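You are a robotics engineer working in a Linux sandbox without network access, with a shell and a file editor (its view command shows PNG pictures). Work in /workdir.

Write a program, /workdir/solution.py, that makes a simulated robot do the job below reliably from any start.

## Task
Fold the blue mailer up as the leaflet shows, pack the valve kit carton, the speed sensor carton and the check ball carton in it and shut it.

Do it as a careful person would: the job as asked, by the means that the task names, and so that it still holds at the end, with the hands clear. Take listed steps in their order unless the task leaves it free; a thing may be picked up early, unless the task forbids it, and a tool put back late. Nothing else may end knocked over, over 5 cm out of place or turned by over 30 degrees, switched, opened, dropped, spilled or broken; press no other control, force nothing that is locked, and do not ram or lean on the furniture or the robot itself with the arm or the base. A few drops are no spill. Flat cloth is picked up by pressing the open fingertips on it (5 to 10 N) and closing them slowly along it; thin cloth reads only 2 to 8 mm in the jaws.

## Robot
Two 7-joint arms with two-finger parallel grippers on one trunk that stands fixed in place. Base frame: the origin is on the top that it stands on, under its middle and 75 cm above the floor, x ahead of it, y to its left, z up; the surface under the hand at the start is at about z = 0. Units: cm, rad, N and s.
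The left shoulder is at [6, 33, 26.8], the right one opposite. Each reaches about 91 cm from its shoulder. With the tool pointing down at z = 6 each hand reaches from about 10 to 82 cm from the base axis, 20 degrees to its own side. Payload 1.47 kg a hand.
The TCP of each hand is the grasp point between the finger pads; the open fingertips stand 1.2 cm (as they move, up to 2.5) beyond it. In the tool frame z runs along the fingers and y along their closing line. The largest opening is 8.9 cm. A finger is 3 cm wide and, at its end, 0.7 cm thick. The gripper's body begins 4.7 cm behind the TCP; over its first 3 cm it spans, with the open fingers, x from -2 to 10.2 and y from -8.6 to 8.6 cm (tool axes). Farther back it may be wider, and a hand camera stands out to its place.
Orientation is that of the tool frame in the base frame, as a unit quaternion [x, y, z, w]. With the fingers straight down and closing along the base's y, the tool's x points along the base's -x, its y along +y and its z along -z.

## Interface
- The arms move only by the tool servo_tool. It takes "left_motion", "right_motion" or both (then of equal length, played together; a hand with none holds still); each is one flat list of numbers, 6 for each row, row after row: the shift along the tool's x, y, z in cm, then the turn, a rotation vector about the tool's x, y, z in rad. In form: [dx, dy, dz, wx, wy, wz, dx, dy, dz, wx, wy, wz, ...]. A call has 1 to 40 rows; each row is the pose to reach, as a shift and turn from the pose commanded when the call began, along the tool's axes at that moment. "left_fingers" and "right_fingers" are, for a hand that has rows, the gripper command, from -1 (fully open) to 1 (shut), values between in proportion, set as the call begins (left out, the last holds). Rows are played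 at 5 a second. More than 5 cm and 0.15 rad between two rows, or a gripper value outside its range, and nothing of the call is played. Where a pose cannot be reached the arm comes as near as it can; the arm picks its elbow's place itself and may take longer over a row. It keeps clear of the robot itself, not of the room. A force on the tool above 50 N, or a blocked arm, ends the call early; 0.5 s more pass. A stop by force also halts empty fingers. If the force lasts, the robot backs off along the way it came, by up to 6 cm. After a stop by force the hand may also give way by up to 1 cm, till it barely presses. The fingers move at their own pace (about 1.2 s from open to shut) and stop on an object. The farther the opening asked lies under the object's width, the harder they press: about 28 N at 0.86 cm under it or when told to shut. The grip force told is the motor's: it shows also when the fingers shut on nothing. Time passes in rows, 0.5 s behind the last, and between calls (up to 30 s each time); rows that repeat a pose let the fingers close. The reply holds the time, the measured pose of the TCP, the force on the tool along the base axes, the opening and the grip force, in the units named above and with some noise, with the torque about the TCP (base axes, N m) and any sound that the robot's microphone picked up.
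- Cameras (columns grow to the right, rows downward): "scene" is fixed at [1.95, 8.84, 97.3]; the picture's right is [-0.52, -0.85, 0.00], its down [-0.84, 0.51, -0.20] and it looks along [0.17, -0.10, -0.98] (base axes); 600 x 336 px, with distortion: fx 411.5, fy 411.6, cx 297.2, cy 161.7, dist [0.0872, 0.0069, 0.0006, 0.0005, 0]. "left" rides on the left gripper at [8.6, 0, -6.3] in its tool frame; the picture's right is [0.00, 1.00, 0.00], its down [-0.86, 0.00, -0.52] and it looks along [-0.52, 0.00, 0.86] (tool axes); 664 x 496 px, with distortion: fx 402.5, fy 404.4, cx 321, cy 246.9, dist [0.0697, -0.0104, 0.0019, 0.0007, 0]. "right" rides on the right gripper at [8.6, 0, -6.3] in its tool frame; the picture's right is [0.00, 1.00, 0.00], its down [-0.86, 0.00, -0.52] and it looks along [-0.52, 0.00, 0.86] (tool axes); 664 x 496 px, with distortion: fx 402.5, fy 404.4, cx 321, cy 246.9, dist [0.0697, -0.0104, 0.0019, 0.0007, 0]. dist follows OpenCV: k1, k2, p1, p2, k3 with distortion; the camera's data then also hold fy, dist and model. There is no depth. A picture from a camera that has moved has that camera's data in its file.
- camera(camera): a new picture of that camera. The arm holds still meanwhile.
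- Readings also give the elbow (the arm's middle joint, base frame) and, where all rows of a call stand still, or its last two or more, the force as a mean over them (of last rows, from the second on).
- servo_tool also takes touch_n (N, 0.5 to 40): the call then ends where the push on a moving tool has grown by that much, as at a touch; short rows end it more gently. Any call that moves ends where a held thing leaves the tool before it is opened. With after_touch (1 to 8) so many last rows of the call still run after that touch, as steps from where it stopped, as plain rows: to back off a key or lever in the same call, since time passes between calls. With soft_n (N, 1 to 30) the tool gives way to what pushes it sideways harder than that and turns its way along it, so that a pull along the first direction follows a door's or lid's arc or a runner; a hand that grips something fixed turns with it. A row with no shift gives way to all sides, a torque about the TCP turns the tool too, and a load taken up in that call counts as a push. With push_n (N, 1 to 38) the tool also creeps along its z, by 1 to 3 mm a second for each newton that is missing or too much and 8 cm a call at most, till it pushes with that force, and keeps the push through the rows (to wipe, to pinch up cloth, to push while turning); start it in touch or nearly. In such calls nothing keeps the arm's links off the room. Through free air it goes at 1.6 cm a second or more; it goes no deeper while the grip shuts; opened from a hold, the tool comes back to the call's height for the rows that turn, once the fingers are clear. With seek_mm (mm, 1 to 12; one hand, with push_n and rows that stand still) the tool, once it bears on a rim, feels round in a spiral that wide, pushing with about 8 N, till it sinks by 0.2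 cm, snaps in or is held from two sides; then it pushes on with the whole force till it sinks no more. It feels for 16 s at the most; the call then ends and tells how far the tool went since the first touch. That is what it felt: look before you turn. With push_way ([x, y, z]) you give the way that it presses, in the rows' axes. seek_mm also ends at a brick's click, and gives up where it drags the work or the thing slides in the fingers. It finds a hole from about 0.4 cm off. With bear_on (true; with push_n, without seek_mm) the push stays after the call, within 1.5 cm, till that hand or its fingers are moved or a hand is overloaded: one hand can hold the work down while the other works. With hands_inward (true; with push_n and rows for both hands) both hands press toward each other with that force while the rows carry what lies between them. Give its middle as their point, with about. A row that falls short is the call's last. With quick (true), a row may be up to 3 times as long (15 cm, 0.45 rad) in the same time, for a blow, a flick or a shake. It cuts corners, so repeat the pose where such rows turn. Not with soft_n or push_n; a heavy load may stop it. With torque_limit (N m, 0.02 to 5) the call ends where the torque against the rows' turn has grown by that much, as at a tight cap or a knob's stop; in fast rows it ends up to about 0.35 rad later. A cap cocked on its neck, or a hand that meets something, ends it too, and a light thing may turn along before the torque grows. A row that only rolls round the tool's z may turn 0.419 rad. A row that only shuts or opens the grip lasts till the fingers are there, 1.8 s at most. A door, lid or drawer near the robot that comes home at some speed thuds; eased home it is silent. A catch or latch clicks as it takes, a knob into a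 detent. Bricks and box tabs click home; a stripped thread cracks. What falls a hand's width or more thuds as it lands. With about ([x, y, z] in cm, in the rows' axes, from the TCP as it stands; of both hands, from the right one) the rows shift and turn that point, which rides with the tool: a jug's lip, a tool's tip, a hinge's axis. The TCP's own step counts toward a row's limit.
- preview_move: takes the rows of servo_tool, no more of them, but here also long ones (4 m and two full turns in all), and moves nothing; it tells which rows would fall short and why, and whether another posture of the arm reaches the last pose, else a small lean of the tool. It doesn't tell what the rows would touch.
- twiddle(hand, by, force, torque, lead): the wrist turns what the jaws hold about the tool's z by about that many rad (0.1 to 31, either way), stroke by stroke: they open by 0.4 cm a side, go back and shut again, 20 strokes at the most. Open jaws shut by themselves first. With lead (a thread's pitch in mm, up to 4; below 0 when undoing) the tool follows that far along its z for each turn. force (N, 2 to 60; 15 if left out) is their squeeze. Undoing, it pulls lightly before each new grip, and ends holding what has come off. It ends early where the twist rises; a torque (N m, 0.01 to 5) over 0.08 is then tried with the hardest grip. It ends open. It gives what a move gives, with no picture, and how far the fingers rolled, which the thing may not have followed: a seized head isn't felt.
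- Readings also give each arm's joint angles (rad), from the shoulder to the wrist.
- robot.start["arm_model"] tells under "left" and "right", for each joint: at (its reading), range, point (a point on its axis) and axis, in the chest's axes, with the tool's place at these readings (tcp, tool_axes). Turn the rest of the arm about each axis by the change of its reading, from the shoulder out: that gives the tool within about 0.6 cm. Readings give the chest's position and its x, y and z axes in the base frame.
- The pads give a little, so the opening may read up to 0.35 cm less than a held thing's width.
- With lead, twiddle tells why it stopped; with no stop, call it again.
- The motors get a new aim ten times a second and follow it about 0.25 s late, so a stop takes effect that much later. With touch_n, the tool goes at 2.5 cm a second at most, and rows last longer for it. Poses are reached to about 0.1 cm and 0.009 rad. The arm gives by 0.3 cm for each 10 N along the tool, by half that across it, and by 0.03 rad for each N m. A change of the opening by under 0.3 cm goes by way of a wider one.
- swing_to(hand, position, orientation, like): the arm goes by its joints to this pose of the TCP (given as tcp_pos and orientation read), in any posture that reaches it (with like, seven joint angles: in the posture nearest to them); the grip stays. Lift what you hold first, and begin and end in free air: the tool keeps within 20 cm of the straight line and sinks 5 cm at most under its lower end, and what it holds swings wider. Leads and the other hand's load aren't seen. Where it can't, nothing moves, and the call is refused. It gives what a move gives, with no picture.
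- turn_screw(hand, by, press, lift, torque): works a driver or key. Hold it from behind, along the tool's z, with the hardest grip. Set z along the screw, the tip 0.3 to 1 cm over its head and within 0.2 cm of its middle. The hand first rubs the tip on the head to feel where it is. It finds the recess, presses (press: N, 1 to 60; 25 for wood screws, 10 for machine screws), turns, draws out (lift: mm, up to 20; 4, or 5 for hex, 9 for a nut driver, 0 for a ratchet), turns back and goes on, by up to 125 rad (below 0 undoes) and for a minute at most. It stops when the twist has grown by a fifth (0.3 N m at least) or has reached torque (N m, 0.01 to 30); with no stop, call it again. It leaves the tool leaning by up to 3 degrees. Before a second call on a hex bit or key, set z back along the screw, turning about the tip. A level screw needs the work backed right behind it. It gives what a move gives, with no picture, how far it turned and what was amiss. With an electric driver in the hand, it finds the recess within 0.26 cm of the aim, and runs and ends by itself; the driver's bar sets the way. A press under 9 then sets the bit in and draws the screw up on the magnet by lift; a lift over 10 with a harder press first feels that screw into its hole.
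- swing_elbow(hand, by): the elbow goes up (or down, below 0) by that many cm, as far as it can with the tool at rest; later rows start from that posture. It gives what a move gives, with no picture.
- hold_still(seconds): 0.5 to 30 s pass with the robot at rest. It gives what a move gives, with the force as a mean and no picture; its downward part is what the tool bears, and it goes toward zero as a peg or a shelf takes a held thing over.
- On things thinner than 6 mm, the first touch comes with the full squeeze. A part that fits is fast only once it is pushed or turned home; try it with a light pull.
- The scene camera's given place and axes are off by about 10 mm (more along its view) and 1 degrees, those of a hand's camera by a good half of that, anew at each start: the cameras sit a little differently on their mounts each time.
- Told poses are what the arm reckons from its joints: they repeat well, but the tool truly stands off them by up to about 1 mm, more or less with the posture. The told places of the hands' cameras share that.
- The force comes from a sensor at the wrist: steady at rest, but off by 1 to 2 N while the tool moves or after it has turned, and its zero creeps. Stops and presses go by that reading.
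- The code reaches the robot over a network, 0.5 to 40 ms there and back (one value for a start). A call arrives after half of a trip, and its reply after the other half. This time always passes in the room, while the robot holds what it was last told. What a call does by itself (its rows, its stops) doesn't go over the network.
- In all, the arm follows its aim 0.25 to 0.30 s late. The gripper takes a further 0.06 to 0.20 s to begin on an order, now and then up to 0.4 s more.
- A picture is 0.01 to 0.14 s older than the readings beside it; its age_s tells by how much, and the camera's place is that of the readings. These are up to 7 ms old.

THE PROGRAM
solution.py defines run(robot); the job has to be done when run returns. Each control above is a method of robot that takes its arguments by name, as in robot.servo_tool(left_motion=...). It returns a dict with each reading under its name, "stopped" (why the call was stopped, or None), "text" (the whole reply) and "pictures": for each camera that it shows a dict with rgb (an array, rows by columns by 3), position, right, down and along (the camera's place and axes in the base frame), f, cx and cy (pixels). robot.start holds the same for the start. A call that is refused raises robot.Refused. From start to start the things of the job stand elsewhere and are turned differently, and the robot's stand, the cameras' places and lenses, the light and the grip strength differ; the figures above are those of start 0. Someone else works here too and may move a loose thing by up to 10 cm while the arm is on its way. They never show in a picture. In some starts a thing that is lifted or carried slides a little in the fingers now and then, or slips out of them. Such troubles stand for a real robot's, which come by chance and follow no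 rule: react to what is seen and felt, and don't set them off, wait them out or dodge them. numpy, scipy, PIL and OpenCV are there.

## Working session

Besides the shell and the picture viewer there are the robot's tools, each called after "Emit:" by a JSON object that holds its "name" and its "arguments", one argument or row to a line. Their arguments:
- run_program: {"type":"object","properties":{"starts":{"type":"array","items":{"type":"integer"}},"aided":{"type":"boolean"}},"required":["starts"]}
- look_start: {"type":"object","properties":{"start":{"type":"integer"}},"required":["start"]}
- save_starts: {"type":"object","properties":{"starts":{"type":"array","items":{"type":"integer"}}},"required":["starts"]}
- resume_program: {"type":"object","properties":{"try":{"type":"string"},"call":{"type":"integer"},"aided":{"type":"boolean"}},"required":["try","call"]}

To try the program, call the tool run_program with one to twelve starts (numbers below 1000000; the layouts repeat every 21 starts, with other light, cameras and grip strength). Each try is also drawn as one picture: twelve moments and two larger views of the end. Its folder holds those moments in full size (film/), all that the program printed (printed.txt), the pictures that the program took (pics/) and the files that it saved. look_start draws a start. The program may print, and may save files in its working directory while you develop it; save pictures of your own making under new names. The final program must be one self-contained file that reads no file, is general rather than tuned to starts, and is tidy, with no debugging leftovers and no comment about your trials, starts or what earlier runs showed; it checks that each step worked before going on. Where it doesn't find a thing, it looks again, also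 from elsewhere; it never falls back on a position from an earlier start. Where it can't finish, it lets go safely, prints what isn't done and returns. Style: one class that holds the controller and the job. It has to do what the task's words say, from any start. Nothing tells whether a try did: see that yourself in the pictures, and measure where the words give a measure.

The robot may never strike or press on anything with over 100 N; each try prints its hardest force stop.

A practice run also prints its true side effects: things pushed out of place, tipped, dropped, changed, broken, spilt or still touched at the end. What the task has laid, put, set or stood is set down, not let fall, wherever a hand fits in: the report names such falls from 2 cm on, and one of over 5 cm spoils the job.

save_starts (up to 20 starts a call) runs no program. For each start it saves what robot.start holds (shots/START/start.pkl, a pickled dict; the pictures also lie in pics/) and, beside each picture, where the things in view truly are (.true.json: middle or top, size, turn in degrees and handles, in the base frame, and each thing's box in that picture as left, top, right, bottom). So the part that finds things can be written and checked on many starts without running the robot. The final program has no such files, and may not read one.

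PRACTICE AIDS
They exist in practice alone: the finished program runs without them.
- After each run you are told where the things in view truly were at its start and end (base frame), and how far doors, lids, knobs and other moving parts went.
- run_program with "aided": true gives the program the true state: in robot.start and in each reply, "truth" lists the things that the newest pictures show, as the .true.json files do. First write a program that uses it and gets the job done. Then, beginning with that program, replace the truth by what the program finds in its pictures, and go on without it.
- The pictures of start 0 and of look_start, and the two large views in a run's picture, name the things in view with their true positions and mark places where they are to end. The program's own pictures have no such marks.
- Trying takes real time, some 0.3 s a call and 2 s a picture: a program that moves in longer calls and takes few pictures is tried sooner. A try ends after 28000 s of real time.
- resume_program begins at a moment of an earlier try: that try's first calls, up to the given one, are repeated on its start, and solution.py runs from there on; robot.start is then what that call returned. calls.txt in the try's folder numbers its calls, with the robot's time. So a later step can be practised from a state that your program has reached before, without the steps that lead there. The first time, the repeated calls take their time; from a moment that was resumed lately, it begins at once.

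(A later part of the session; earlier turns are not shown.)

```bash
cd /workdir && cat src/e_fold.py
```

```text
    # ---------------------------------------------------------------- the flat blank

    def survey(self):
        """Find the blank and the cartons, from as many places as it takes."""
        for hand in sorted(SIDE, key=lambda hand: -SIDE[hand] * self.aim[hand][0][1]):
            self.settle_posture(hand)
        views, found = [], False
        for x, y, z, camera in SURVEY * 2:
            self.travel_both({hand: (vec(x, y * s, z), tool(camera * s)) for hand, s in SIDE.items()}, gap=0)
            views += [self.picture(hand) for hand in SIDE]
            if len(views) > 2:
                found = found or self.calibrate(views[-4:])
                if found and self.note_cartons(views) == set(CARTONS):
                    return
        raise Trouble('the mailer or a carton is not to be found')

    def clear_table(self):
        for _ in range(7):
            if not self.in_the_way():
                return
            self.park(self.in_the_way()[0])
        raise Trouble('a carton stays in the way')

    def carry_blank(self, x, y):
        """Slide the blank, held by its flap's two edges between the hands, to where its end can be worked on."""
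        def both(v, z):
            return {hand: self.at((24.2, s * v, z), SIDEWAYS[hand]) for hand, s in SIDE.items()}

        def move(v, z, step):
            self.play({hand: self.path(hand, [pose], step) for hand, pose in both(v, z).items()})

        self.travel_both({hand: (point - (4, 0, 0), axes) for hand, (point, axes) in both(13, 17).items()}, gap=0)
        if not self.locate([self.picture(hand) for hand in SIDE], {}):
            raise Trouble('the blank is not to be found')
        move(10.6, 6, 3)
        move(10.6, .6, 2)
        for hand in SIDE:
            self.by(hand, 0, 0, -1.2, step=.08, touch_n=2)
            self.lift(hand, .13)
        self.play({hand: self.path(hand, [self.moved(hand, (0, -1.55 * s, 0))], .3) for hand, s in SIDE.items()})
        grips = {hand: self.local(self.aim[hand][0]) for hand in SIDE}
        paths = {hand: [] for hand in SIDE}
        start = vec(self.state['x'], self.state['y'], self.state['yaw'])
        drawn_back = vec(min(x, start[0]), *start[1:])
        for a, b in ((start, drawn_back), (drawn_back, vec(x, y, 0))):
            for place in np.linspace(a, b, int(np.linalg.norm((b - a) * (1, 1, .5)) + 2))[1:]:
                frame = turn(0, 0, place[2])
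                for hand in SIDE:
                    paths[hand].append((vec(*place[:2], 0) + frame @ grips[hand], frame @ SIDEWAYS[hand]))
        try:
            self.play(paths)
        except Trouble as trouble:
            print(f'The blank was not slid all the way: {trouble}')
        left, right = self.aim['left'][0], self.aim['right'][0]
        yaw = bearing(*(left - right)[:2]) - 90
        centre = (left + right)[:2] / 2 - 24.2 * vec(*polar(yaw))
        self.state.update(x=centre[0], y=centre[1], yaw=yaw)
        move(10.4, .4, 1)
        move(12, 14, 3)

    def lay_out_blank(self):
        """Bring the blank to its working place and calibrate the cameras on it there."""
        for _ in range(3):
            self.clear_table()
            self.carry_blank(8, 5)
            views = []
            for x, z, camera in ((24, 17, -150), (28, 20, 0), (24, 19, 90)):
                self.travel_both({hand: (vec(x, 5 + 13 * s, z), tool(camera * s)) for hand, s in SIDE.items()})
                views += [self.picture(hand) for hand in SIDE]
            if not self.calibrate(views) and not self.locate(views[-2:], {}):
                self.survey()
            self.note_cartons(views)
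            off = vec(self.state['x'] - 8, self.state['y'] - 5, self.state['yaw'])
            if all(abs(off) < (1.2, 2.5, 5)):
                self.clear_table()
                return
        raise Trouble('the blank could not be brought to its working place')

    def raise_flap(self):
        """Lift the flap by its edge with the left hand's outer pad: a flat flap first part of the way, after
        which it stays up enough to get under it. Returns whether the edge stayed on the pad."""
        axes, length, flat = tool(90, 2.5, 0), 5.6, self.state['flap'] < 6
        self.go('left', *(self.at((28.4, 4.2, z), axes, WIDE, 1) for z in (8, .9)), gap=WIDE)
        self.lift('left', -1.5, step=.15, touch_n=2)
        if flat:
            self.push('left', 9, (-1, 0, 0), 6)
        else:
            self.by('left', -.8, 0, 0)
        (start, turned), frame = self.aim['left'], self.frame()[1]

        def pad(u, z):
            return start + frame @ vec(u, 0, z), turned

        def edge(angle, rest, press):
            (c, s), (c0, s0) = polar(angle), polar(rest)
            return pad((length - press) * c - length * c0, max(0, (length - press) * min(s, .84) - length * s0))

        if flat:
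            angles = (1.5, 3, *range(5, 24, 2), 26, 29, 32, 36)
            self.go('left', *(edge(angle, 0, np.interp(angle, (0, 4, 36), (0, .22, .5))) for angle in angles))
            if self.load('left') < 4:
                return False
            self.go('left', pad(-.2, 3.3), pad(1, 3.3), pad(1, 1.5), pad(1, .4), step=3)
        self.go('left', pad(.4, .05), *(edge(angle, 7, .4) for angle in (7, 9, 12, 16, 20, 25, *range(30, 90, 6), 88)))
        return True

    def take_flap(self):
        """Raise the flap while the right hand holds the lid down, and pinch it upright."""
        for _ in range(6):
            for hand, point in (('right', (15.5, -9, 14)), ('left', (21, 12, 14))):
                self.travel(hand, self.at(point, SIDEWAYS[hand]))
                self.unwind(hand)
            self.look('left', creases={'flap': (0, 60)})
            self.hold_down('right', (15.5, -2.6), tool(-90, 23, -90), 8, 26, .4)
            held = self.raise_flap()
            if held:
                self.trace('left', [(17.86, 4.2, 3), (17.86, 4.2, 2.5)], SIDEWAYS['left'], WIDE)
                self.trace('left', [(22.2 - gap / 2, 4.2, 1.3) for gap in (8, 6.5, 5, 3.5, 2, .5, 0)], SIDEWAYS['left'], gap=0)
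                held = self.pinch('left')
            self.go('right', self.moved('right', (0, 0, 1.5)), self.moved('right', (0, -3, 6)))
            if held:
                self.state['flap'] = 89.
                return
            self.grip('left', WIDE)
            self.lift('left', 9)
            self.state['flap'] = 10.
        raise Trouble('the flap could not be lifted')

    def swing_lid(self, angles, base_angles=None):
        """Swing the flap in the left hand about the back wall's crease; with base_angles the base rises too."""
        v = self.local(self.aim['left'][0])[1] if not self.state['back'] else self.flap_grip
        self.flap_grip, poses = v, []
        for angle, base in zip(angles, base_angles or itertools.repeat(0)):
            axes = tool(90, np.interp(angle + base, (70, 115), (0, 15)), 180)
            u, z = 10.8 * vec(*polar(base)) + 16.85 * vec(*polar(angle + base))
            poses.append(self.at(vec(u - 5.4, v, z + HALF_CARD) - 1.15 * axes[:, 2], axes))
        self.go('left', *poses)
        self.state.update(back=angle - 1, lid=2., flap=88 - angle)

    def break_creases(self):
        """With the flap in hand, bend the back wall's crease, and the front wall's by lifting the base off it."""
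        right = SIDEWAYS['right']
        self.slide('left', 16, 4)
        self.look('right', (8, -12, 15), right)
        self.hold_down('right', (3, -20.3), tool(-90, 12, 0), 0, 15)
        self.swing_lid([*range(5, 96, 5), *range(90, 44, -7)])
        self.lift('right', 6)
        self.slide('left', 25, 0)
        self.look('right', (-3, -16, 15), right)
        self.hold_down('right', (-8.4, -6), right, 0, 15)
        for bases in ([*range(5, 61, 5), *range(55, 29, -5)], range(25, -1, -5)):
            self.swing_lid([48 - base / 3 for base in bases], bases)
            if bases[-1]:
                self.lift('right', 8)
        self.state['front'] = 26.
        self.look('right', (-3, -16, 15), right, {'front': (0, 40)})
        if self.state['front'] < 14:
            raise Trouble('the front wall stays flat')
        self.slide('left', 24.6, 1)
        self.look('right')
        self.hold_down('right', (0, -20.3), right, 8, 26)
        self.swing_lid([*range(55, 134, 6), *range(126, 59, -6)])
        self.grip('left', 4, 3)
        self.lift('left', 7)
        self.state.update(back=56., flap=5., lid=1.)

    # ---------------------------------------------------------------- the tray

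    def fold_front_wall(self):
        """Plough the front wall up and far over, so that it springs back to upright."""
        def wall(angle):
            (c, s), radius = polar(angle), np.interp(angle, (60, 100), (6.4, 5.8))
            height = min(radius * s - HALF_CARD * c, 6.4 * s - np.interp(angle, (50, 80, 110), (1.7, 1.2, 0)))
            return -6.9 - radius * c - HALF_CARD * s, -5, HALF_CARD + max(height, .5)

        axes = tool(0)
        self.trace('left', [(4, 10, 26), (-2, 15, 19)], SIDEWAYS['left'], step=3, gap=0)
        self.look('left', creases={'front': (10, 50), 'back': (40, 70)})
        for _ in range(3):
            self.go('left', self.at((-10, 3, 21), tool(45)), self.at((-12, -5, 16), axes), step=3)
            self.trace('left', [(-13.9, -5, 8), (-13.9, -5, wall(20)[2])], axes, step=3)
            self.trace('left', map(wall, range(20, 138, 6)), axes)
            self.trace('left', map(wall, np.arange(138, 175, 1.2)), axes, touch_n=33)
            self.by('left', -.6, 0, 1.6)
            self.trace('left', [*map(wall, range(130, 79, -10)), (-9, -5, 12)], axes)
            self.state.update({'front': 89., 'left front ear': -27., 'right front ear': -27.})
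            self.go('left', self.at((-7, 4, 19), tool(45)), step=3)
            self.look('left', (-2, 15, 19), SIDEWAYS['left'],
                      {'front': (20, 100), 'left front ear': (-50, 0), 'right front ear': (-50, 0)})
            if self.state['front'] > 74:
                return
        raise Trouble('the front wall does not stay up')

    def fold_back_wall(self):
        """Push lid and back wall far over, so that the wall springs back to upright."""
        def wall(angle, radius, lean):
            c, s = polar(angle)
            return self.at((6.1 + radius * c + HALF_CARD * s, -5, HALF_CARD + radius * s - HALF_CARD * c), tool(90, lean, 0))

        for tries_left in (2, 1, 0):
            self.trace('left', [(3, 10, 25), (20.3, -5, 25), (20.3, -5, 16.5)], tool(90, 5, 0), step=3)
            self.go('left', *itertools.starmap(wall, (
                (54, 20.5, 10), (68, 19, 15), (85, 18, 15), (100, 17, 15), (115, 16, 10),
                (130, 15, 5), (130, 10, 5), (130, 5.8, 5), (137, 5.8, 0))))
            self.go('left', *(wall(angle, 5.8, 0) for angle in np.arange(138, 175, 1.2)), touch_n=33)
            self.by('left', .6, 0, 1.6)
            self.go('left', *itertools.starmap(wall, ((132, 5.8, 5), (130, 15, 10), (115, 16, 15), (100, 17, 15), (80, 18, 15))),
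                    self.at((10, 1, 26), tool(90, 10, 0)), self.at((2, 14, 26), SIDEWAYS['left']))
            self.state.update({'back': 83., 'front': 85., 'left back ear': -13., 'right back ear': -13.})
            self.look('left', (-1, 17, 19), SIDEWAYS['left'],
                      {'back': (50, 100), 'left back ear': (-40, 0), 'right back ear': (-40, 0)})
            if self.state['back'] > 72 and (self.state['lid'] < 8 or not tries_left):
                self.lift('right', 11)
                return
        raise Trouble('the back wall does not stay up')

    def take_front_wall(self, hand):
        """Pinch the front wall near the hand's own end, to hold and move the mailer by."""
        s = SIDE[hand]
        for _ in range(3):
            self.look(hand, (-3, 13 * s, 15), SIDEWAYS[hand])
            self.trace(hand, [(-5.7, 6.3 * s, 11), (-5.7, 6.3 * s, 7.5)], SIDEWAYS[hand], gap=4.5, step=3)
            if not self.trace(hand, [(-5.45, 6.3 * s, 2.5)], SIDEWAYS[hand], step=.5, touch_n=6) and self.pinch(hand):
                self.state['front'] = 90.
                return
            self.let_go(hand)
        raise Trouble('the front wall could not be gripped')

    def let_go(self, hand, outwards=0.):
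        self.grip(hand, 3, 3)
        self.by(hand, -outwards, 0, 9)

    def fold_ear(self, hand, end, far):
        """Sweep an ear inwards with the shut fingers, to the angle far. end is 1 at the back, -1 at the front."""
        s = SIDE[hand]
        axes, height = (tool(90 * s, 34, 108 * s), 2.6) if end > 0 else (SIDEWAYS[hand], 3.2)

        def corner(u, v, z, axes=axes):
            return self.at(vec(u * end, v * s, z) + 1.5 * axes[:, 0], axes)

        def ear(angle):
            (c, n), radius = polar(angle), np.interp(angle, (0, 60, 110), (3.2, 3.6, 4.2))
            return corner(5.4 - radius * n + HALF_CARD * c + .7 * np.clip(2 * c, -1, 1), 9 + radius * c + HALF_CARD * n, height)

        if end > 0:
            way_in = [corner(8, 19, 10, SIDEWAYS[hand]), corner(10.5, 16, 5, tool(90 * s, 17, 85 * s)),
                      corner(10.5, 14, 3, tool(90 * s, 34, 95 * s))]
            way_out = [corner(1.5, 15, 5, tool(90 * s, 30, 85 * s)), corner(0, 18, 7, tool(90 * s, 15, 70 * s))]
        else:
            way_in, way_out = [corner(10.5, 11.6, 9)], [corner(1.5, 17, 9)]
        self.go(hand, *way_in, corner(10.5, 11.6, height), gap=0, step=3)
        self.go(hand, *map(ear, (*range(0, far, 10), far)), step=1)
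        self.go(hand, ear(110), ear(90), corner(1.5, 13, 3.5), *way_out)

    def fold_ears(self, hand):
        """Fold the two ears on the hand's side while the other hand holds the front wall."""
        s, holder = SIDE[hand], OTHER[hand]
        if hand == 'right':
            self.let_go(hand)
        self.trace(hand, [(-2, 20 * s, 15)], SIDEWAYS[hand], step=3, gap=0)
        self.take_front_wall(holder)
        self.slide(holder, 25, -5 * s)
        self.look(hand, (-1, 17 * s, 14), SIDEWAYS[hand])
        for end, name, far in ((1, hand + ' back ear', 156), (-1, hand + ' front ear', 152)):
            for more in (0, 4, 8):
                self.fold_ear(hand, end, far + more)
                self.state[name] = 76.
                self.look(hand, (-1, 15 * s, 14), SIDEWAYS[hand], {name: (20, 100)})
                if self.state[name] > 68:
                    break
            else:
                raise Trouble(f'the {name} does not stay folded')

    def raise_side(self, hand):
        """Roll the mailer, which the other hand grips, over the hand's side wall, so that this stands off the table."""
        s, holder = SIDE[hand], OTHER[hand]
        self.trace(hand, [(0, 19 * s, 18)], self.frame()[1].T @ self.aim[hand][1], step=3)
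        self.travel(hand, (vec(26, 47 * s, 34), SIDEWAYS[hand]))
        self.slide(holder, 29, -5 * s)
        self.pivot(holder, (0, 9.3 * s, 0), (-s, 0, 0), [*range(4, 65, 4), *range(60, -1, -4)])
        self.state[hand + ' outer'] = 23.

    def side_pose(self, hand, out, z, gap):
        """The pose with the pad of the finger nearer to the middle at this distance out from it."""
        return self.at((0, SIDE[hand] * (out + gap / 2), z), FORWARD, gap)

    def look_at_side(self, hand, creases):
        self.travel(hand, self.at((-1, 19 * SIDE[hand], 17), FORWARD))
        self.look(hand, creases={hand + ' outer': (0, 45), **creases})
        if self.state[hand + ' outer'] < 9:
            raise Trouble(f'the {hand} side wall stays flat')

    def plough_side(self, hand):
        """Raise the whole side panel to upright with the back of the inner finger."""
        def panel(angle):
            c, s = polar(angle)
            height = 13 * s - np.interp(angle, (30, 70), (1.5, 1.2))
            return self.side_pose(hand, 10 + 13 * c + HALF_CARD * s, max(.6, height), 5.8)

        rest = self.state[hand + ' outer']
        out, z = 13 * vec(*polar(rest)) + (10, -1.3)
        z = max(z, .6)
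        self.go(hand, self.side_pose(hand, out + 1.5, z + 6, 5.8), self.side_pose(hand, out + 1.5, z, 5.8), gap=5.8)
        self.go(hand, self.side_pose(hand, out + .2, z, 5.8), *map(panel, np.arange(rest + 3, 90, 5)), panel(90), step=1)
        self.state.update({hand + ' outer': 88., hand + ' strip': 6., hand + ' inner': 6.})

    def tuck_side(self, hand):
        """Fold the inner wall over the ears and down, squeeze it home and press its tabs into their slots."""
        def at(out, z, gap=5.8):
            return self.side_pose(hand, out, z, gap)

        def over(angle):
            (c, s), (c2, s2) = polar(angle), polar(angle / 2)
            return at(10 - .68 * s2 - 4.6 * s + HALF_CARD * c, 6.5 + .68 * c2 + 4.6 * c + HALF_CARD * s)

        self.go(hand, *map(over, range(10, 91, 10)))
        self.go(hand, at(4.6, 6), at(4.4, 5.3), at(4.3, 4.5), step=.5)
        self.go(hand, at(5.05, 4.5, 4.3), gap=4.3)
        self.heard = ''
        for presses in (((0, 10), (0, 20)), ((2.2, 22), (-2.2, 22)), ((0, 28),)):
            self.grip(hand, 4.3, 2)
            self.go(hand, at(5.2, 2.6, 4.3), at(6, 1.5, 4.3), at(6.85, 1.2, 4.3), step=.5)
            self.go(hand, at(8.5, 1.2, 1), gap=0)
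            self.pinch(hand)
            self.grip(hand, 3)
            self.go(hand, at(7.5, 8, 3))
            self.grip(hand, 0, 3)
            for u, force in presses:
                self.trace(hand, [(u, 8.9 * SIDE[hand], 7.4)], FORWARD)
                self.lift(hand, -1.8, step=.2, touch_n=force)
                self.lift(hand, 1.5)
                if self.heard.count('click') > 1:
                    angles = {'outer': 90., 'strip': 82., 'inner': 98., 'front ear': 90., 'back ear': 90.}
                    self.state.update({f'{hand} {name}': angle for name, angle in angles.items()})
                    self.locked.update(f'{hand} {name}' for name in angles)
                    return
            self.go(hand, at(5.6, 8.5, 4.3), gap=4.3)
            self.grip(hand, 4.3, 2)
            self.go(hand, at(5.6, 5, 4.3), step=.5)
        raise Trouble(f'the tabs of the {hand} side wall did not click home')

    def fold_first_side(self):
        """The right side. Its inner wall only fits between front and back wall if both stand just short of upright."""
        self.raise_side('right')
        self.grip('left', 2.5, 3)       # a new grip lets the mailer settle flat
        self.lift('left', .1)
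        self.pinch('left')
        self.look_at_side('right', {'back': (60, 92)})
        front = np.clip(self.state['back'] + 1.5, 70, 77)
        self.pivot('left', (-5.4, 0, HALF_CARD), (0, -1, 0), np.linspace(0, 90 - front, 6)[1:])
        self.let_go('left', 1.5)
        self.state['front'] = front
        self.trace('left', [(-1, 16, 17)], SIDEWAYS['left'], step=3)
        self.travel('left', self.at((0, 16, 17), FORWARD))
        self.look('left', (-2, 9, 14), FORWARD)
        self.trace('left', [(.4, 9, 9), (.4, 9, 1.9)], FORWARD, gap=5)
        if not self.pinch('left', high=.8):
            raise Trouble('the left ears could not be gripped')
        self.look('right')
        self.plough_side('right')
        # Pressed down, the two ears in the left hand pull their walls upright.
        height = self.tip_height('left') - 5 * np.radians(87.5 - front)
        for _ in range(2):      # the arm gives under the load
            self.lift('left', height - self.tip_height('left'), step=.15)
        self.state.update(front=87., back=85.)
        self.tuck_side('right')

    def take_side_wall(self, hand, height):
        """Pinch a finished side wall, to hold and move the mailer by."""
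        for _ in range(3):
            self.go(hand, self.side_pose(hand, 7, 9, 4), gap=4)
            if not self.go(hand, self.side_pose(hand, 7, height, 4), step=.5, touch_n=8) and self.pinch(hand, .7, 1.25):
                return
            self.let_go(hand)
            self.look(hand, (-2, 9 * SIDE[hand], 14), FORWARD)
        raise Trouble(f'the {hand} side wall could not be gripped')

    def fold_second_side(self):
        """The left side, with the right hand holding the finished wall."""
        self.take_side_wall('right', 3)
        self.let_go('left')
        self.state.update({'left front ear': 78., 'left back ear': 74.})
        self.raise_side('left')
        self.look_at_side('left', {})
        self.plough_side('left')
        self.tuck_side('left')
        self.go('left', self.at((0, 12, 13), FORWARD), self.at((1, 24, 18), tool(180)), step=3)
        self.slide('right', 25, 0)
        self.let_go('right')
        self.look('right', (-2, -2, 14), PACKING)
        self.go('right', self.at((-2, -14, 14), PACKING), self.at((1.5, -22, 17), tool(180)), step=3)

    # ---------------------------------------------------------------- the lid

    def on_lid(self, u):
        """Where the lid's middle line is now, as u and z, at this u of the flat blank."""
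        return self.local(self.place(self.state, [list(PANELS).index('lid')], vec(u, 0, 0)[None])[0])[::2]

    def fold_wing(self, hand, waiting, rows):
        """Fold a wing over from the side while the other hand holds the tray. That hand then goes through the points
        in waiting, and the wing is squeezed flat on the lid for so many rows. The hand keeps hold."""
        s, holder = SIDE[hand], OTHER[hand]
        axes = tool(90 * s, 60, 90 * s)

        def at(u, v, gap=6.):
            return self.at((self.on_lid(17.3)[0] + u + gap / 2, s * (v + .75), 11), axes, gap)

        def wing(angle):
            c, n = polar(angle)
            return at(HALF_CARD * c - 3.2 * n + .35 + .35 * np.clip(4 * c, -1, 1), 8.2 + 3.2 * c + HALF_CARD * n)

        for _ in range(4):
            creases = {hand + ' wing': (0, 70)} if self.state[hand + ' wing'] else {'lid': (-6, 18)}
            self.take_front_wall(holder)
            self.trace(hand, [(-2, 17 * s, 20)], SIDEWAYS[hand], gap=0, step=3)
            self.look(hand, (-2, 13 * s, 20), SIDEWAYS[hand], creases)
            self.trace(hand, [(-1, 20 * s, 20), (6, 22 * s, 16)], SIDEWAYS[hand], gap=6, step=3)
            self.go(hand, at(2.2, 16), at(2.2, 11.4))
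            self.state.update(back=91., lid=np.clip(self.state['lid'] + 2, 2, 8))     # the sweep takes up their play
            self.go(hand, *map(wing, range(0, 91, 10)))
            self.go(hand, *map(wing, (100, 110, 120)), at(-2.8, 5), step=.5)
            self.play({hand: [at(-2.4, 4.9, 2.6)] * 3}, {hand: 2.6})
            self.let_go(holder)
            self.trace(holder, waiting, SIDEWAYS[holder], 4.6, gap=4.6, step=3)
            self.play({hand: [at(-.45, 4.8, .6)] * rows}, {hand: 0})
            if .5 < self.gap(hand) < 1.1:
                self.state['lid'] -= 2
                return
            self.leave_wing(hand)
            self.trace(holder, waiting[::-1], SIDEWAYS[holder], 4.6, step=3)
            self.state[hand + ' wing'] = 20.
        raise Trouble(f'the {hand} wing could not be folded')

    def leave_wing(self, hand):
        s = SIDE[hand]
        self.grip(hand, 6)
        self.go(hand, self.moved(hand, (-.5, 3 * s, 0)), self.moved(hand, (-1.5, 11 * s, 0)),
                self.at((0, 21 * s, 17), SIDEWAYS[hand]))
        self.state[hand + ' wing'] = 96.

    def fold_wings_and_flap(self):
        """Fold both wings; then, while the right hand still holds its wing and the lid, the flap.
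        The longer a wing is squeezed, the less it springs back: it is to end just past square."""
        def flap(angle):
            c, s = polar(angle)
            u = self.on_lid(20)[0] + 2.65 - 3.8 * s + HALF_CARD * c + .35 * np.clip(4 * c, -1, 1)
            return u, 0, 16.9 + 3.8 * c + HALF_CARD * s

        self.travel_both({hand: self.at((0, 20 * s, 18), SIDEWAYS[hand]) for hand, s in SIDE.items()})
        self.fold_wing('left', [(-3, -17, 14)], 9)
        self.leave_wing('left')
        self.fold_wing('right', [(-4, 8, 25), (10.5, 0, 25), (10.5, 0, 20.8)], 3)
        self.trace('left', map(flap, np.linspace(0, 105, 6)), SIDEWAYS['left'], 4.6, step=3)
        self.leave_wing('right')
        self.state.update(flap=100., lid=8.)
        self.look('right', (0, -22, 19), SIDEWAYS['right'], {'lid': (0, 20)})

    def lid_angle(self):
        """How far the lid has come down from upright."""
        return self.state['lid'] + self.state['back'] - 90

    def on_lid_and_flap(self, angle, lean, gap=LID_GAP, flap=None):
        """The left hand's pose with one fingertip on the lid and the other bending the flap to a given angle."""
        behind = 5.1
        if flap:
            c, s = polar(angle - lean)
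            behind = gap * s + (gap * c - .3) * np.tan(np.radians(flap - 90)) - HALF_CARD
        (c, s), radius = polar(angle), 10.46 - behind
        crease = np.interp(angle, (0, 20), (5.7, 5.35))
        return self.at((crease - radius * s + HALF_CARD * c, 0, 6.45 + radius * c + HALF_CARD * s), tool(90, lean, 180), gap, 1)

    def tuck_flap(self, in_hand):
        """Bring the lid down with the flap held bent, till the flap's edge is inside the front wall.
        Returns whether lid and flap kept their place in the fingers."""
        lid = self.on_lid_and_flap
        if in_hand:
            self.go('left', *(lid(angle, 0, 4.6, 106) for angle in range(5, 36, 5)), step=1)
            self.go('left', *(lid(angle, 0, flap=110) for angle in (35, 35, 40)), gap=LID_GAP)
        else:
            angle = min(self.lid_angle(), 44)
            poses = [lid(angle, 0, flap=flap) for flap in np.linspace(max(self.state['flap'], 55), 110, 8)]
            self.go('left', (poses[0][0] + (0, 0, 6), poses[0][1]), gap=LID_GAP, step=3)
            self.go('left', *poses, step=1)
        self.go('left', lid(44, 0, flap=115), step=.5)
        caught = self.go('left', *(lid(angle, angle - 45, flap=115) for angle in range(45, 64, 3)), step=.5, touch_n=7)
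        return not caught and self.gap('left') < LID_GAP + .35

    def press_lid(self):
        """Push the lid down the rest of the way. Returns whether it came to lie on the walls."""
        poses = [self.on_lid_and_flap(angle, lean) for angle, lean in ((67, 13), (72, 7), (80, 0), (86, -8))]
        if self.tip_height('left') > 12:
            self.go('left', (poses[0][0] + (0, 0, 5), poses[0][1]), gap=LID_GAP, step=3)
        self.go('left', *poses, step=.5)
        return any(self.lift('left', -1.5, step=.2, touch_n=force) and self.tip_height('left') < 7.1 for force in (8, 25))

    def shut_lid(self):
        for attempt in range(5):
            self.go('right', self.at((0, -14, 14), tool(-90, 16, -90), 6), step=3)
            self.hold_down('right', (0, -10.35), tool(-90, 16, -90), 6, 15, 5.9)
            if self.lid_angle() > 65 or self.tuck_flap(in_hand=not attempt):
                home = self.press_lid()
                self.state.update(lid=90., flap=89., back=90.)
            else:
                home = False
                self.grip('left', WIDE)
                self.state.update(lid=28., flap=63., back=90.)
            self.go('left', self.moved('left', (0, 0, 3)), self.moved('left', (0, 2, 13)))
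            self.go('right', self.moved('right', (0, 0, 2)), self.at((0, -22, 17), SIDEWAYS['right']))
            self.look('left', (-3, 11, 21), SIDEWAYS['left'], {'lid': (10, 92), 'flap': (30, 110)})
            if home and self.lid_angle() > 80:
                return
        raise Trouble('the lid does not go right down or does not stay there')

    # ---------------------------------------------------------------- the job

    def steps(self):
        return [
            ('find the things', self.survey),
            ('lay the blank out', self.lay_out_blank),
            ('lift the flap', self.take_flap),
            ('break the creases', self.break_creases),
            ('fold the front wall', self.fold_front_wall),
            ('fold the back wall', self.fold_back_wall),
            ('fold the left ears', lambda: self.fold_ears('left')),
            ('fold the right ears', lambda: self.fold_ears('right')),
            ('fold the right side wall', self.fold_first_side),
            ('fold the left side wall', self.fold_second_side),
            ('pack the valve kit carton', lambda: self.pack('valve kit', 5.1)),
            ('pack the speed sensor carton', lambda: self.pack('speed sensor', -4.9)),
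            ('pack the check ball carton', lambda: self.pack('check ball', .15)),
            ('fold the wings and the flap', self.fold_wings_and_flap),
            ('shut the lid', self.shut_lid)]

    def withdraw(self):
        """Let go of everything and take the hands clear."""
        for hand in SIDE:
            try:
                self.aim[hand] = self.pose(hand)
                self.grip(hand, max(3., min(self.gap(hand) + 1, WIDE)))
                self.lift(hand, max(0, 28 - self.aim[hand][0][2]))
            except (Trouble, self.robot.Refused) as trouble:
                print(f'The {hand} hand could not be taken clear: {trouble}')

    def run(self):
        steps = self.steps()
        for k, (name, step) in enumerate(steps):
            try:
                step()
            except (Trouble, self.robot.Refused) as trouble:
                print(f'Stopped: {trouble}. Not done: {", ".join(name for name, _ in steps[k:])}.')
                break
        self.withdraw()


def run(robot):
    MailerJob(robot).run()
```

```bash
cd /workdir && cat dev/g dev/c dev/s; dev/g 083 82 105 122; echo; dev/g 083 83 100 112; echo; dev/g 083 84 100 125; cat runs/083_start82/printed.txt
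```

```text
#!/bin/bash
# dev/g run start from to [width]: log lines of calls from..to
awk -v a=$3 -v b=$4 '{n=($1=="*")?$2:$1; if (n ~ /^[0-9]+$/) cur=n+0; if (cur>=a && cur<=b) print}' /workdir/runs/$1_start$2/log.txt | sed -E 's/<[^ ]*//; s/stopped in row ([0-9]+) \((left|right) hand\): /STOP\1 /; s/ was asked; the commanded pose now lies on the row.s line, as far along as//; s/; the commanded pose is now the measured one//; s/\. +/ /g; s/\.\]/]/; s/ +/ /g' | cut -c1-${5:-150}
#!/bin/bash
# dev/c run start step [width]: compact log of one step
awk -v k=$3 '$1=="====="{on=($2==k)} on' /workdir/runs/$1_start$2/log.txt | sed -E 's/<[^ ]*//; s/stopped in row ([0-9]+) \((left|right) hand\): /STOP\1 /; s/ was asked.*(as far along as|as far a|as far along a)//; s/; the commanded pose is now.*one//; s/the held thing left the tool/LEFT/; s/\. +/ /g; s/\.\]/]/; s/ +/ /g; s/ J\[[^]]*\]//; s/:[0-9]+ ([lr]) / \1 /; s/-0([] ])/0\1/g; s/\[ /[/g; s/ \]/]/g' | cut -c1-${4:-130}
#!/bin/bash
# dev/s [run]: one-glance summary of each try of a run
cd /workdir; n=${1:-$(ls runs | tail -1 | cut -d_ -f1)}
for d in runs/${n}_*; do echo "## $d $(grep '^=====' $d/log.txt | tail -1 | cut -c6-60) | $(tail -1 $d/log.txt | cut -c1-30)"; grep -h "^!!!!!\|FAILED\|passed its limit\|blocked\|thud\|SIDE" $d/log.txt | cut -c1-${2:-170} | head -${3:-6}; done
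 105 lift:251 r [ -0.01 -20.33 0.35] F [-0 -0 0] g 8.0 STOP10 TOUCH was asked; the commanded pose now lies on the row's line, as far along a
 106 push:248 r [ 0.08 -20.32 0.25] F [-4 -8 26] g 8.49 
 107 swing_lid:1036 l [14.06 3.96 16.17] F [ 4 -0 7] g 0.32 ERR 0.4/1 J[-0.59 -0.27 1.23 2.25 0.32 1.01 2.02] 
 108 grip:243 l [14.03 3.98 16.26] F [-0 -0 -0] g 4.0 ERR 0.4/1 J[-0.58 -0.27 1.23 2.25 0.32 1.01 2.03] 
 109 lift:251 l [13.93 4.04 22.85] F [ 0 -1 -0] g 4.0 
===== 4 fold the front wall call 109 t 217.1 18:06:25
 110 trace:304 l [-1.96 15.12 19.11] F [ 0 -0 0] g 0.0 
* 111 locate OK [155 13] [24.51 1.31 0.16] err [0.06 0.01] front 24, back 57?, lid 0?, flap 5?
 112 fold_front_wall:1079 l [-12.16 -4.93 16.48] F [-0 0 1] g 0.0 ERR 0.5/1 J[ 0.24 -0.58 1.04 2.41 0.58 1.13 0.92] 
 113 trace:304 l [-14.21 -5.09 0.64] F [-0 0 1] g 0.0 
 114 trace:304 l [-3.11 -5 4.28] F [-3 1 2] g 0.0 
 115 trace:304 l [-1.89 -5.18 3.43] F [-0 1 5] g 0.0 STOP16 the force on the tool passed its limit at 50 N (the readings are from after th
 116 fold_front_wall:1083 l [-2.56 -5.1 4.87] F [-1 -0 1] g 0.0 
 117 trace:304 l [-3.86 -4.94 4.95] F [-1 0 0] g 0.0 STOP3 the held thing left the tool
 118 trace:304 l [-8.89 -5.02 12.07] F [ 0 -0 -0] g 0.0 
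 119 fold_front_wall:1086 l [-7.05 4.06 18.86] F [ 0 -0 -0] g 0.0 
 120 look:564 l [-2.11 14.99 18.9 ] F [ 0 -1 -0] g 0.0 J[-0 -1.1 0.6 2.7 0.6 1.5 1.8] 
* 121 locate OK [118 5] [27.57 1.38 -4.48] err [-0.04 0.03] front 79/79, back 52/53?, lid 0?, flap 5?, Lfe -5/-5, Rfe -27/-5?
===== 5 fold the back wall call 121 t 241.1 18:07:05
 122 trace:304 l [20.28 -4.96 16.55] F [ 0 -0 -1] g 0.0 

 100 lift:251 l [13.72 4.28 22.91] F [-0 0 -0] g 4.0 
===== 4 fold the front wall call 100 t 204.0 18:06:06
 101 trace:304 l [-2.24 14.8 18.93] F [-0 0 -0] g 0.0 
* 102 locate OK [141 0] [24.49 1.25 0.33] err [0.09 0.1 ] front 25, back 57?, lid 0?, flap 5?
 103 fold_front_wall:1079 l [-11.88 -5.24 16.58] F [1 0 0] g 0.0 ERR 0.6/2 J[ 0.23 -0.59 1.04 2.42 0.59 1.11 0.92] 
 104 trace:304 l [-14.15 -5.36 0.72] F [-0 0 0] g 0.0 ERR 0.4/2 J[-0.35 -0.38 1.89 2.57 0.76 0.56 0.91] 
 105 trace:304 l [-3.05 -4.83 4.21] F [-3 1 1] g 0.0 
 106 trace:304 l [-2.02 -5.1 3.67] F [-1 0 5] g 0.0 STOP14 the force on the tool passed its limit at 50 N (the readings are from after th
 107 fold_front_wall:1083 l [-2.66 -5.06 5.08] F [-1 0 1] g 0.0 
 108 trace:304 l [-9.06 -5.03 12.01] F [ 0 -0 -0] g 0.0 
 109 fold_front_wall:1086 l [-7.04 4.04 18.99] F [ 0 -0 -0] g 0.0 
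 110 look:564 l [-2.08 14.95 19.02] F [-0 -0 -0] g 0.0 J[-0.1 -1.1 0.6 2.7 0.6 1.5 1.8] 
* 111 locate OK [121 2] [25.83 1.26 -2.8 ] err [0.01 0.13] front 78/78, back 55/55?, lid 2?, flap 5?, Lfe -0/-1, Rfe -27/-1?
===== 5 fold the back wall call 111 t 226.9 18:06:45
 112 trace:304 l [20.25 -5.02 16.49] F [-0 -0 -0] g 0.0 

 100 trace:304 r [-8.43 -6.05 1.53] F [ 0 -0 0] g 0.0 
 101 lift:251 r [-8.32 -6.08 0.33] F [-0 -0 1] g 0.0 STOP10 TOUCH was asked; the commanded pose now lies on the row's line, as far along a
 102 push:248 r [-8.27 -6.03 0.31] F [-3 -5 14] g 0.0 
 103 swing_lid:1036 l [10.37 3.81 22.26] F [-0 2 0] g 0.33 
 104 lift:251 r [-8.35 -6.07 7.97] F [-0 -0 -0] g 0.0 ERR 0.4/0 J[ 0.26 -0.72 1.01 2.8 0.76 0.94 2.19] 
 105 swing_lid:1036 l [16.67 3.76 13.75] F [-0 0 0] g 0.29 
 106 look:564 r [ -3 -15.99 15.03] F [-0 0 -0] g 0.0 J[ 0.2 -1 0.6 2.8 0.5 1.2 1.9] 
* 107 locate OK [115 1] [24.77 -0.44 -0.2 ] err [ 0.06 -0.1 ] front 24, back 48/45?, lid 2/2?, flap 40/42?
 108 slide:320 l [16.57 5.53 13.78] F [-0 -0 0] g 0.29 
* 109 locate OK [104 1] [24.65 1 -0.2 ] err [ 0.13 -0.11] front 23, back 47/45?, lid 2/2?, flap 40/42?
 110 trace:304 r [ -0.05 -20.24 1.53] F [-0 -0 0] g 8.01 
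 111 lift:251 r [ 0.01 -20.27 0.34] F [-1 0 1] g 8.01 STOP10 TOUCH was asked; the commanded pose now lies on the row's line, as far along a
 112 push:248 r [ 0.14 -20.27 0.24] F [-4 -7 25] g 8.45 
 113 swing_lid:1036 l [13.9 3.93 16.04] F [1 4 4] g 0.29 
 114 grip:243 l [13.86 3.94 16.13] F [-0 0 0] g 4.0 
 115 lift:251 l [13.86 3.83 22.91] F [-0 0 -0] g 4.0 
===== 4 fold the front wall call 115 t 231.5 18:06:27
 116 trace:304 l [-1.96 14.9 19.13] F [-0 -0 0] g 0.0 
* 117 locate OK [134 0] [24.6 1.25 0.23] err [0.06 0.11] front 23, back 58/56?, lid 1?, flap 5?
 118 fold_front_wall:1079 l [-12.05 -5.1 16.16] F [ 0 0 -0] g 0.0 
 119 trace:304 l [-14.02 -5.09 0.87] F [-0 0 0] g 0.0 
 120 trace:304 l [-3.09 -4.94 4.34] F [-3 1 1] g 0.0 
 121 trace:304 l [-1.76 -5.03 2.91] F [-5 3 9] g 0.0 STOP24 TOUCH
 122 fold_front_wall:1083 l [-2.27 -4.96 4.33] F [-1 -0 1] g 0.0 
 123 trace:304 l [-9 -5.02 12.03] F [ 0 0 -0] g 0.0 
 124 fold_front_wall:1086 l [-6.97 3.96 19.02] F [-0 -0 0] g 0.0 
 125 look:564 l [-1.9 14.98 18.99] F [-0 -0 0] g 0.0 J[ 0 -1.1 0.6 2.7 0.5 1.4 1.8] 
```

```bash
cd /workdir && cat dev/full.py; cat dev/b; ls runs/083_start82 | head -30
```

```text
def run(robot):
    j = Dev(robot); j.run(); log('end', j.last['t'], _time.strftime('%T'))
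#!/bin/bash
# dev/b            -> final solution.py ; dev/b dev [file] -> with logging wrapper and run() from file/stdin
cd /workdir
if [ -z "$1" ]; then cat src/*.py > solution.py; else cat src/*.py dev/wrap.py > solution.py; if [ -n "$2" ]; then cat $2 >> solution.py; else cat >> solution.py; fi; fi
python3 -m py_compile solution.py
calls.txt
film
film.png
log.txt
pics
printed.txt
solution.py
step00.pkl
step01.pkl
step02.pkl
step03.pkl
step04.pkl
step05.pkl
step06.pkl
step07.pkl
step08.pkl
step09.pkl
step10.pkl
step11.pkl
step12.pkl
step13.pkl
step14.pkl
t006.json
t007.json
t009.json
t010.json
t013.json
t022.json
t024.json
t031.json
```

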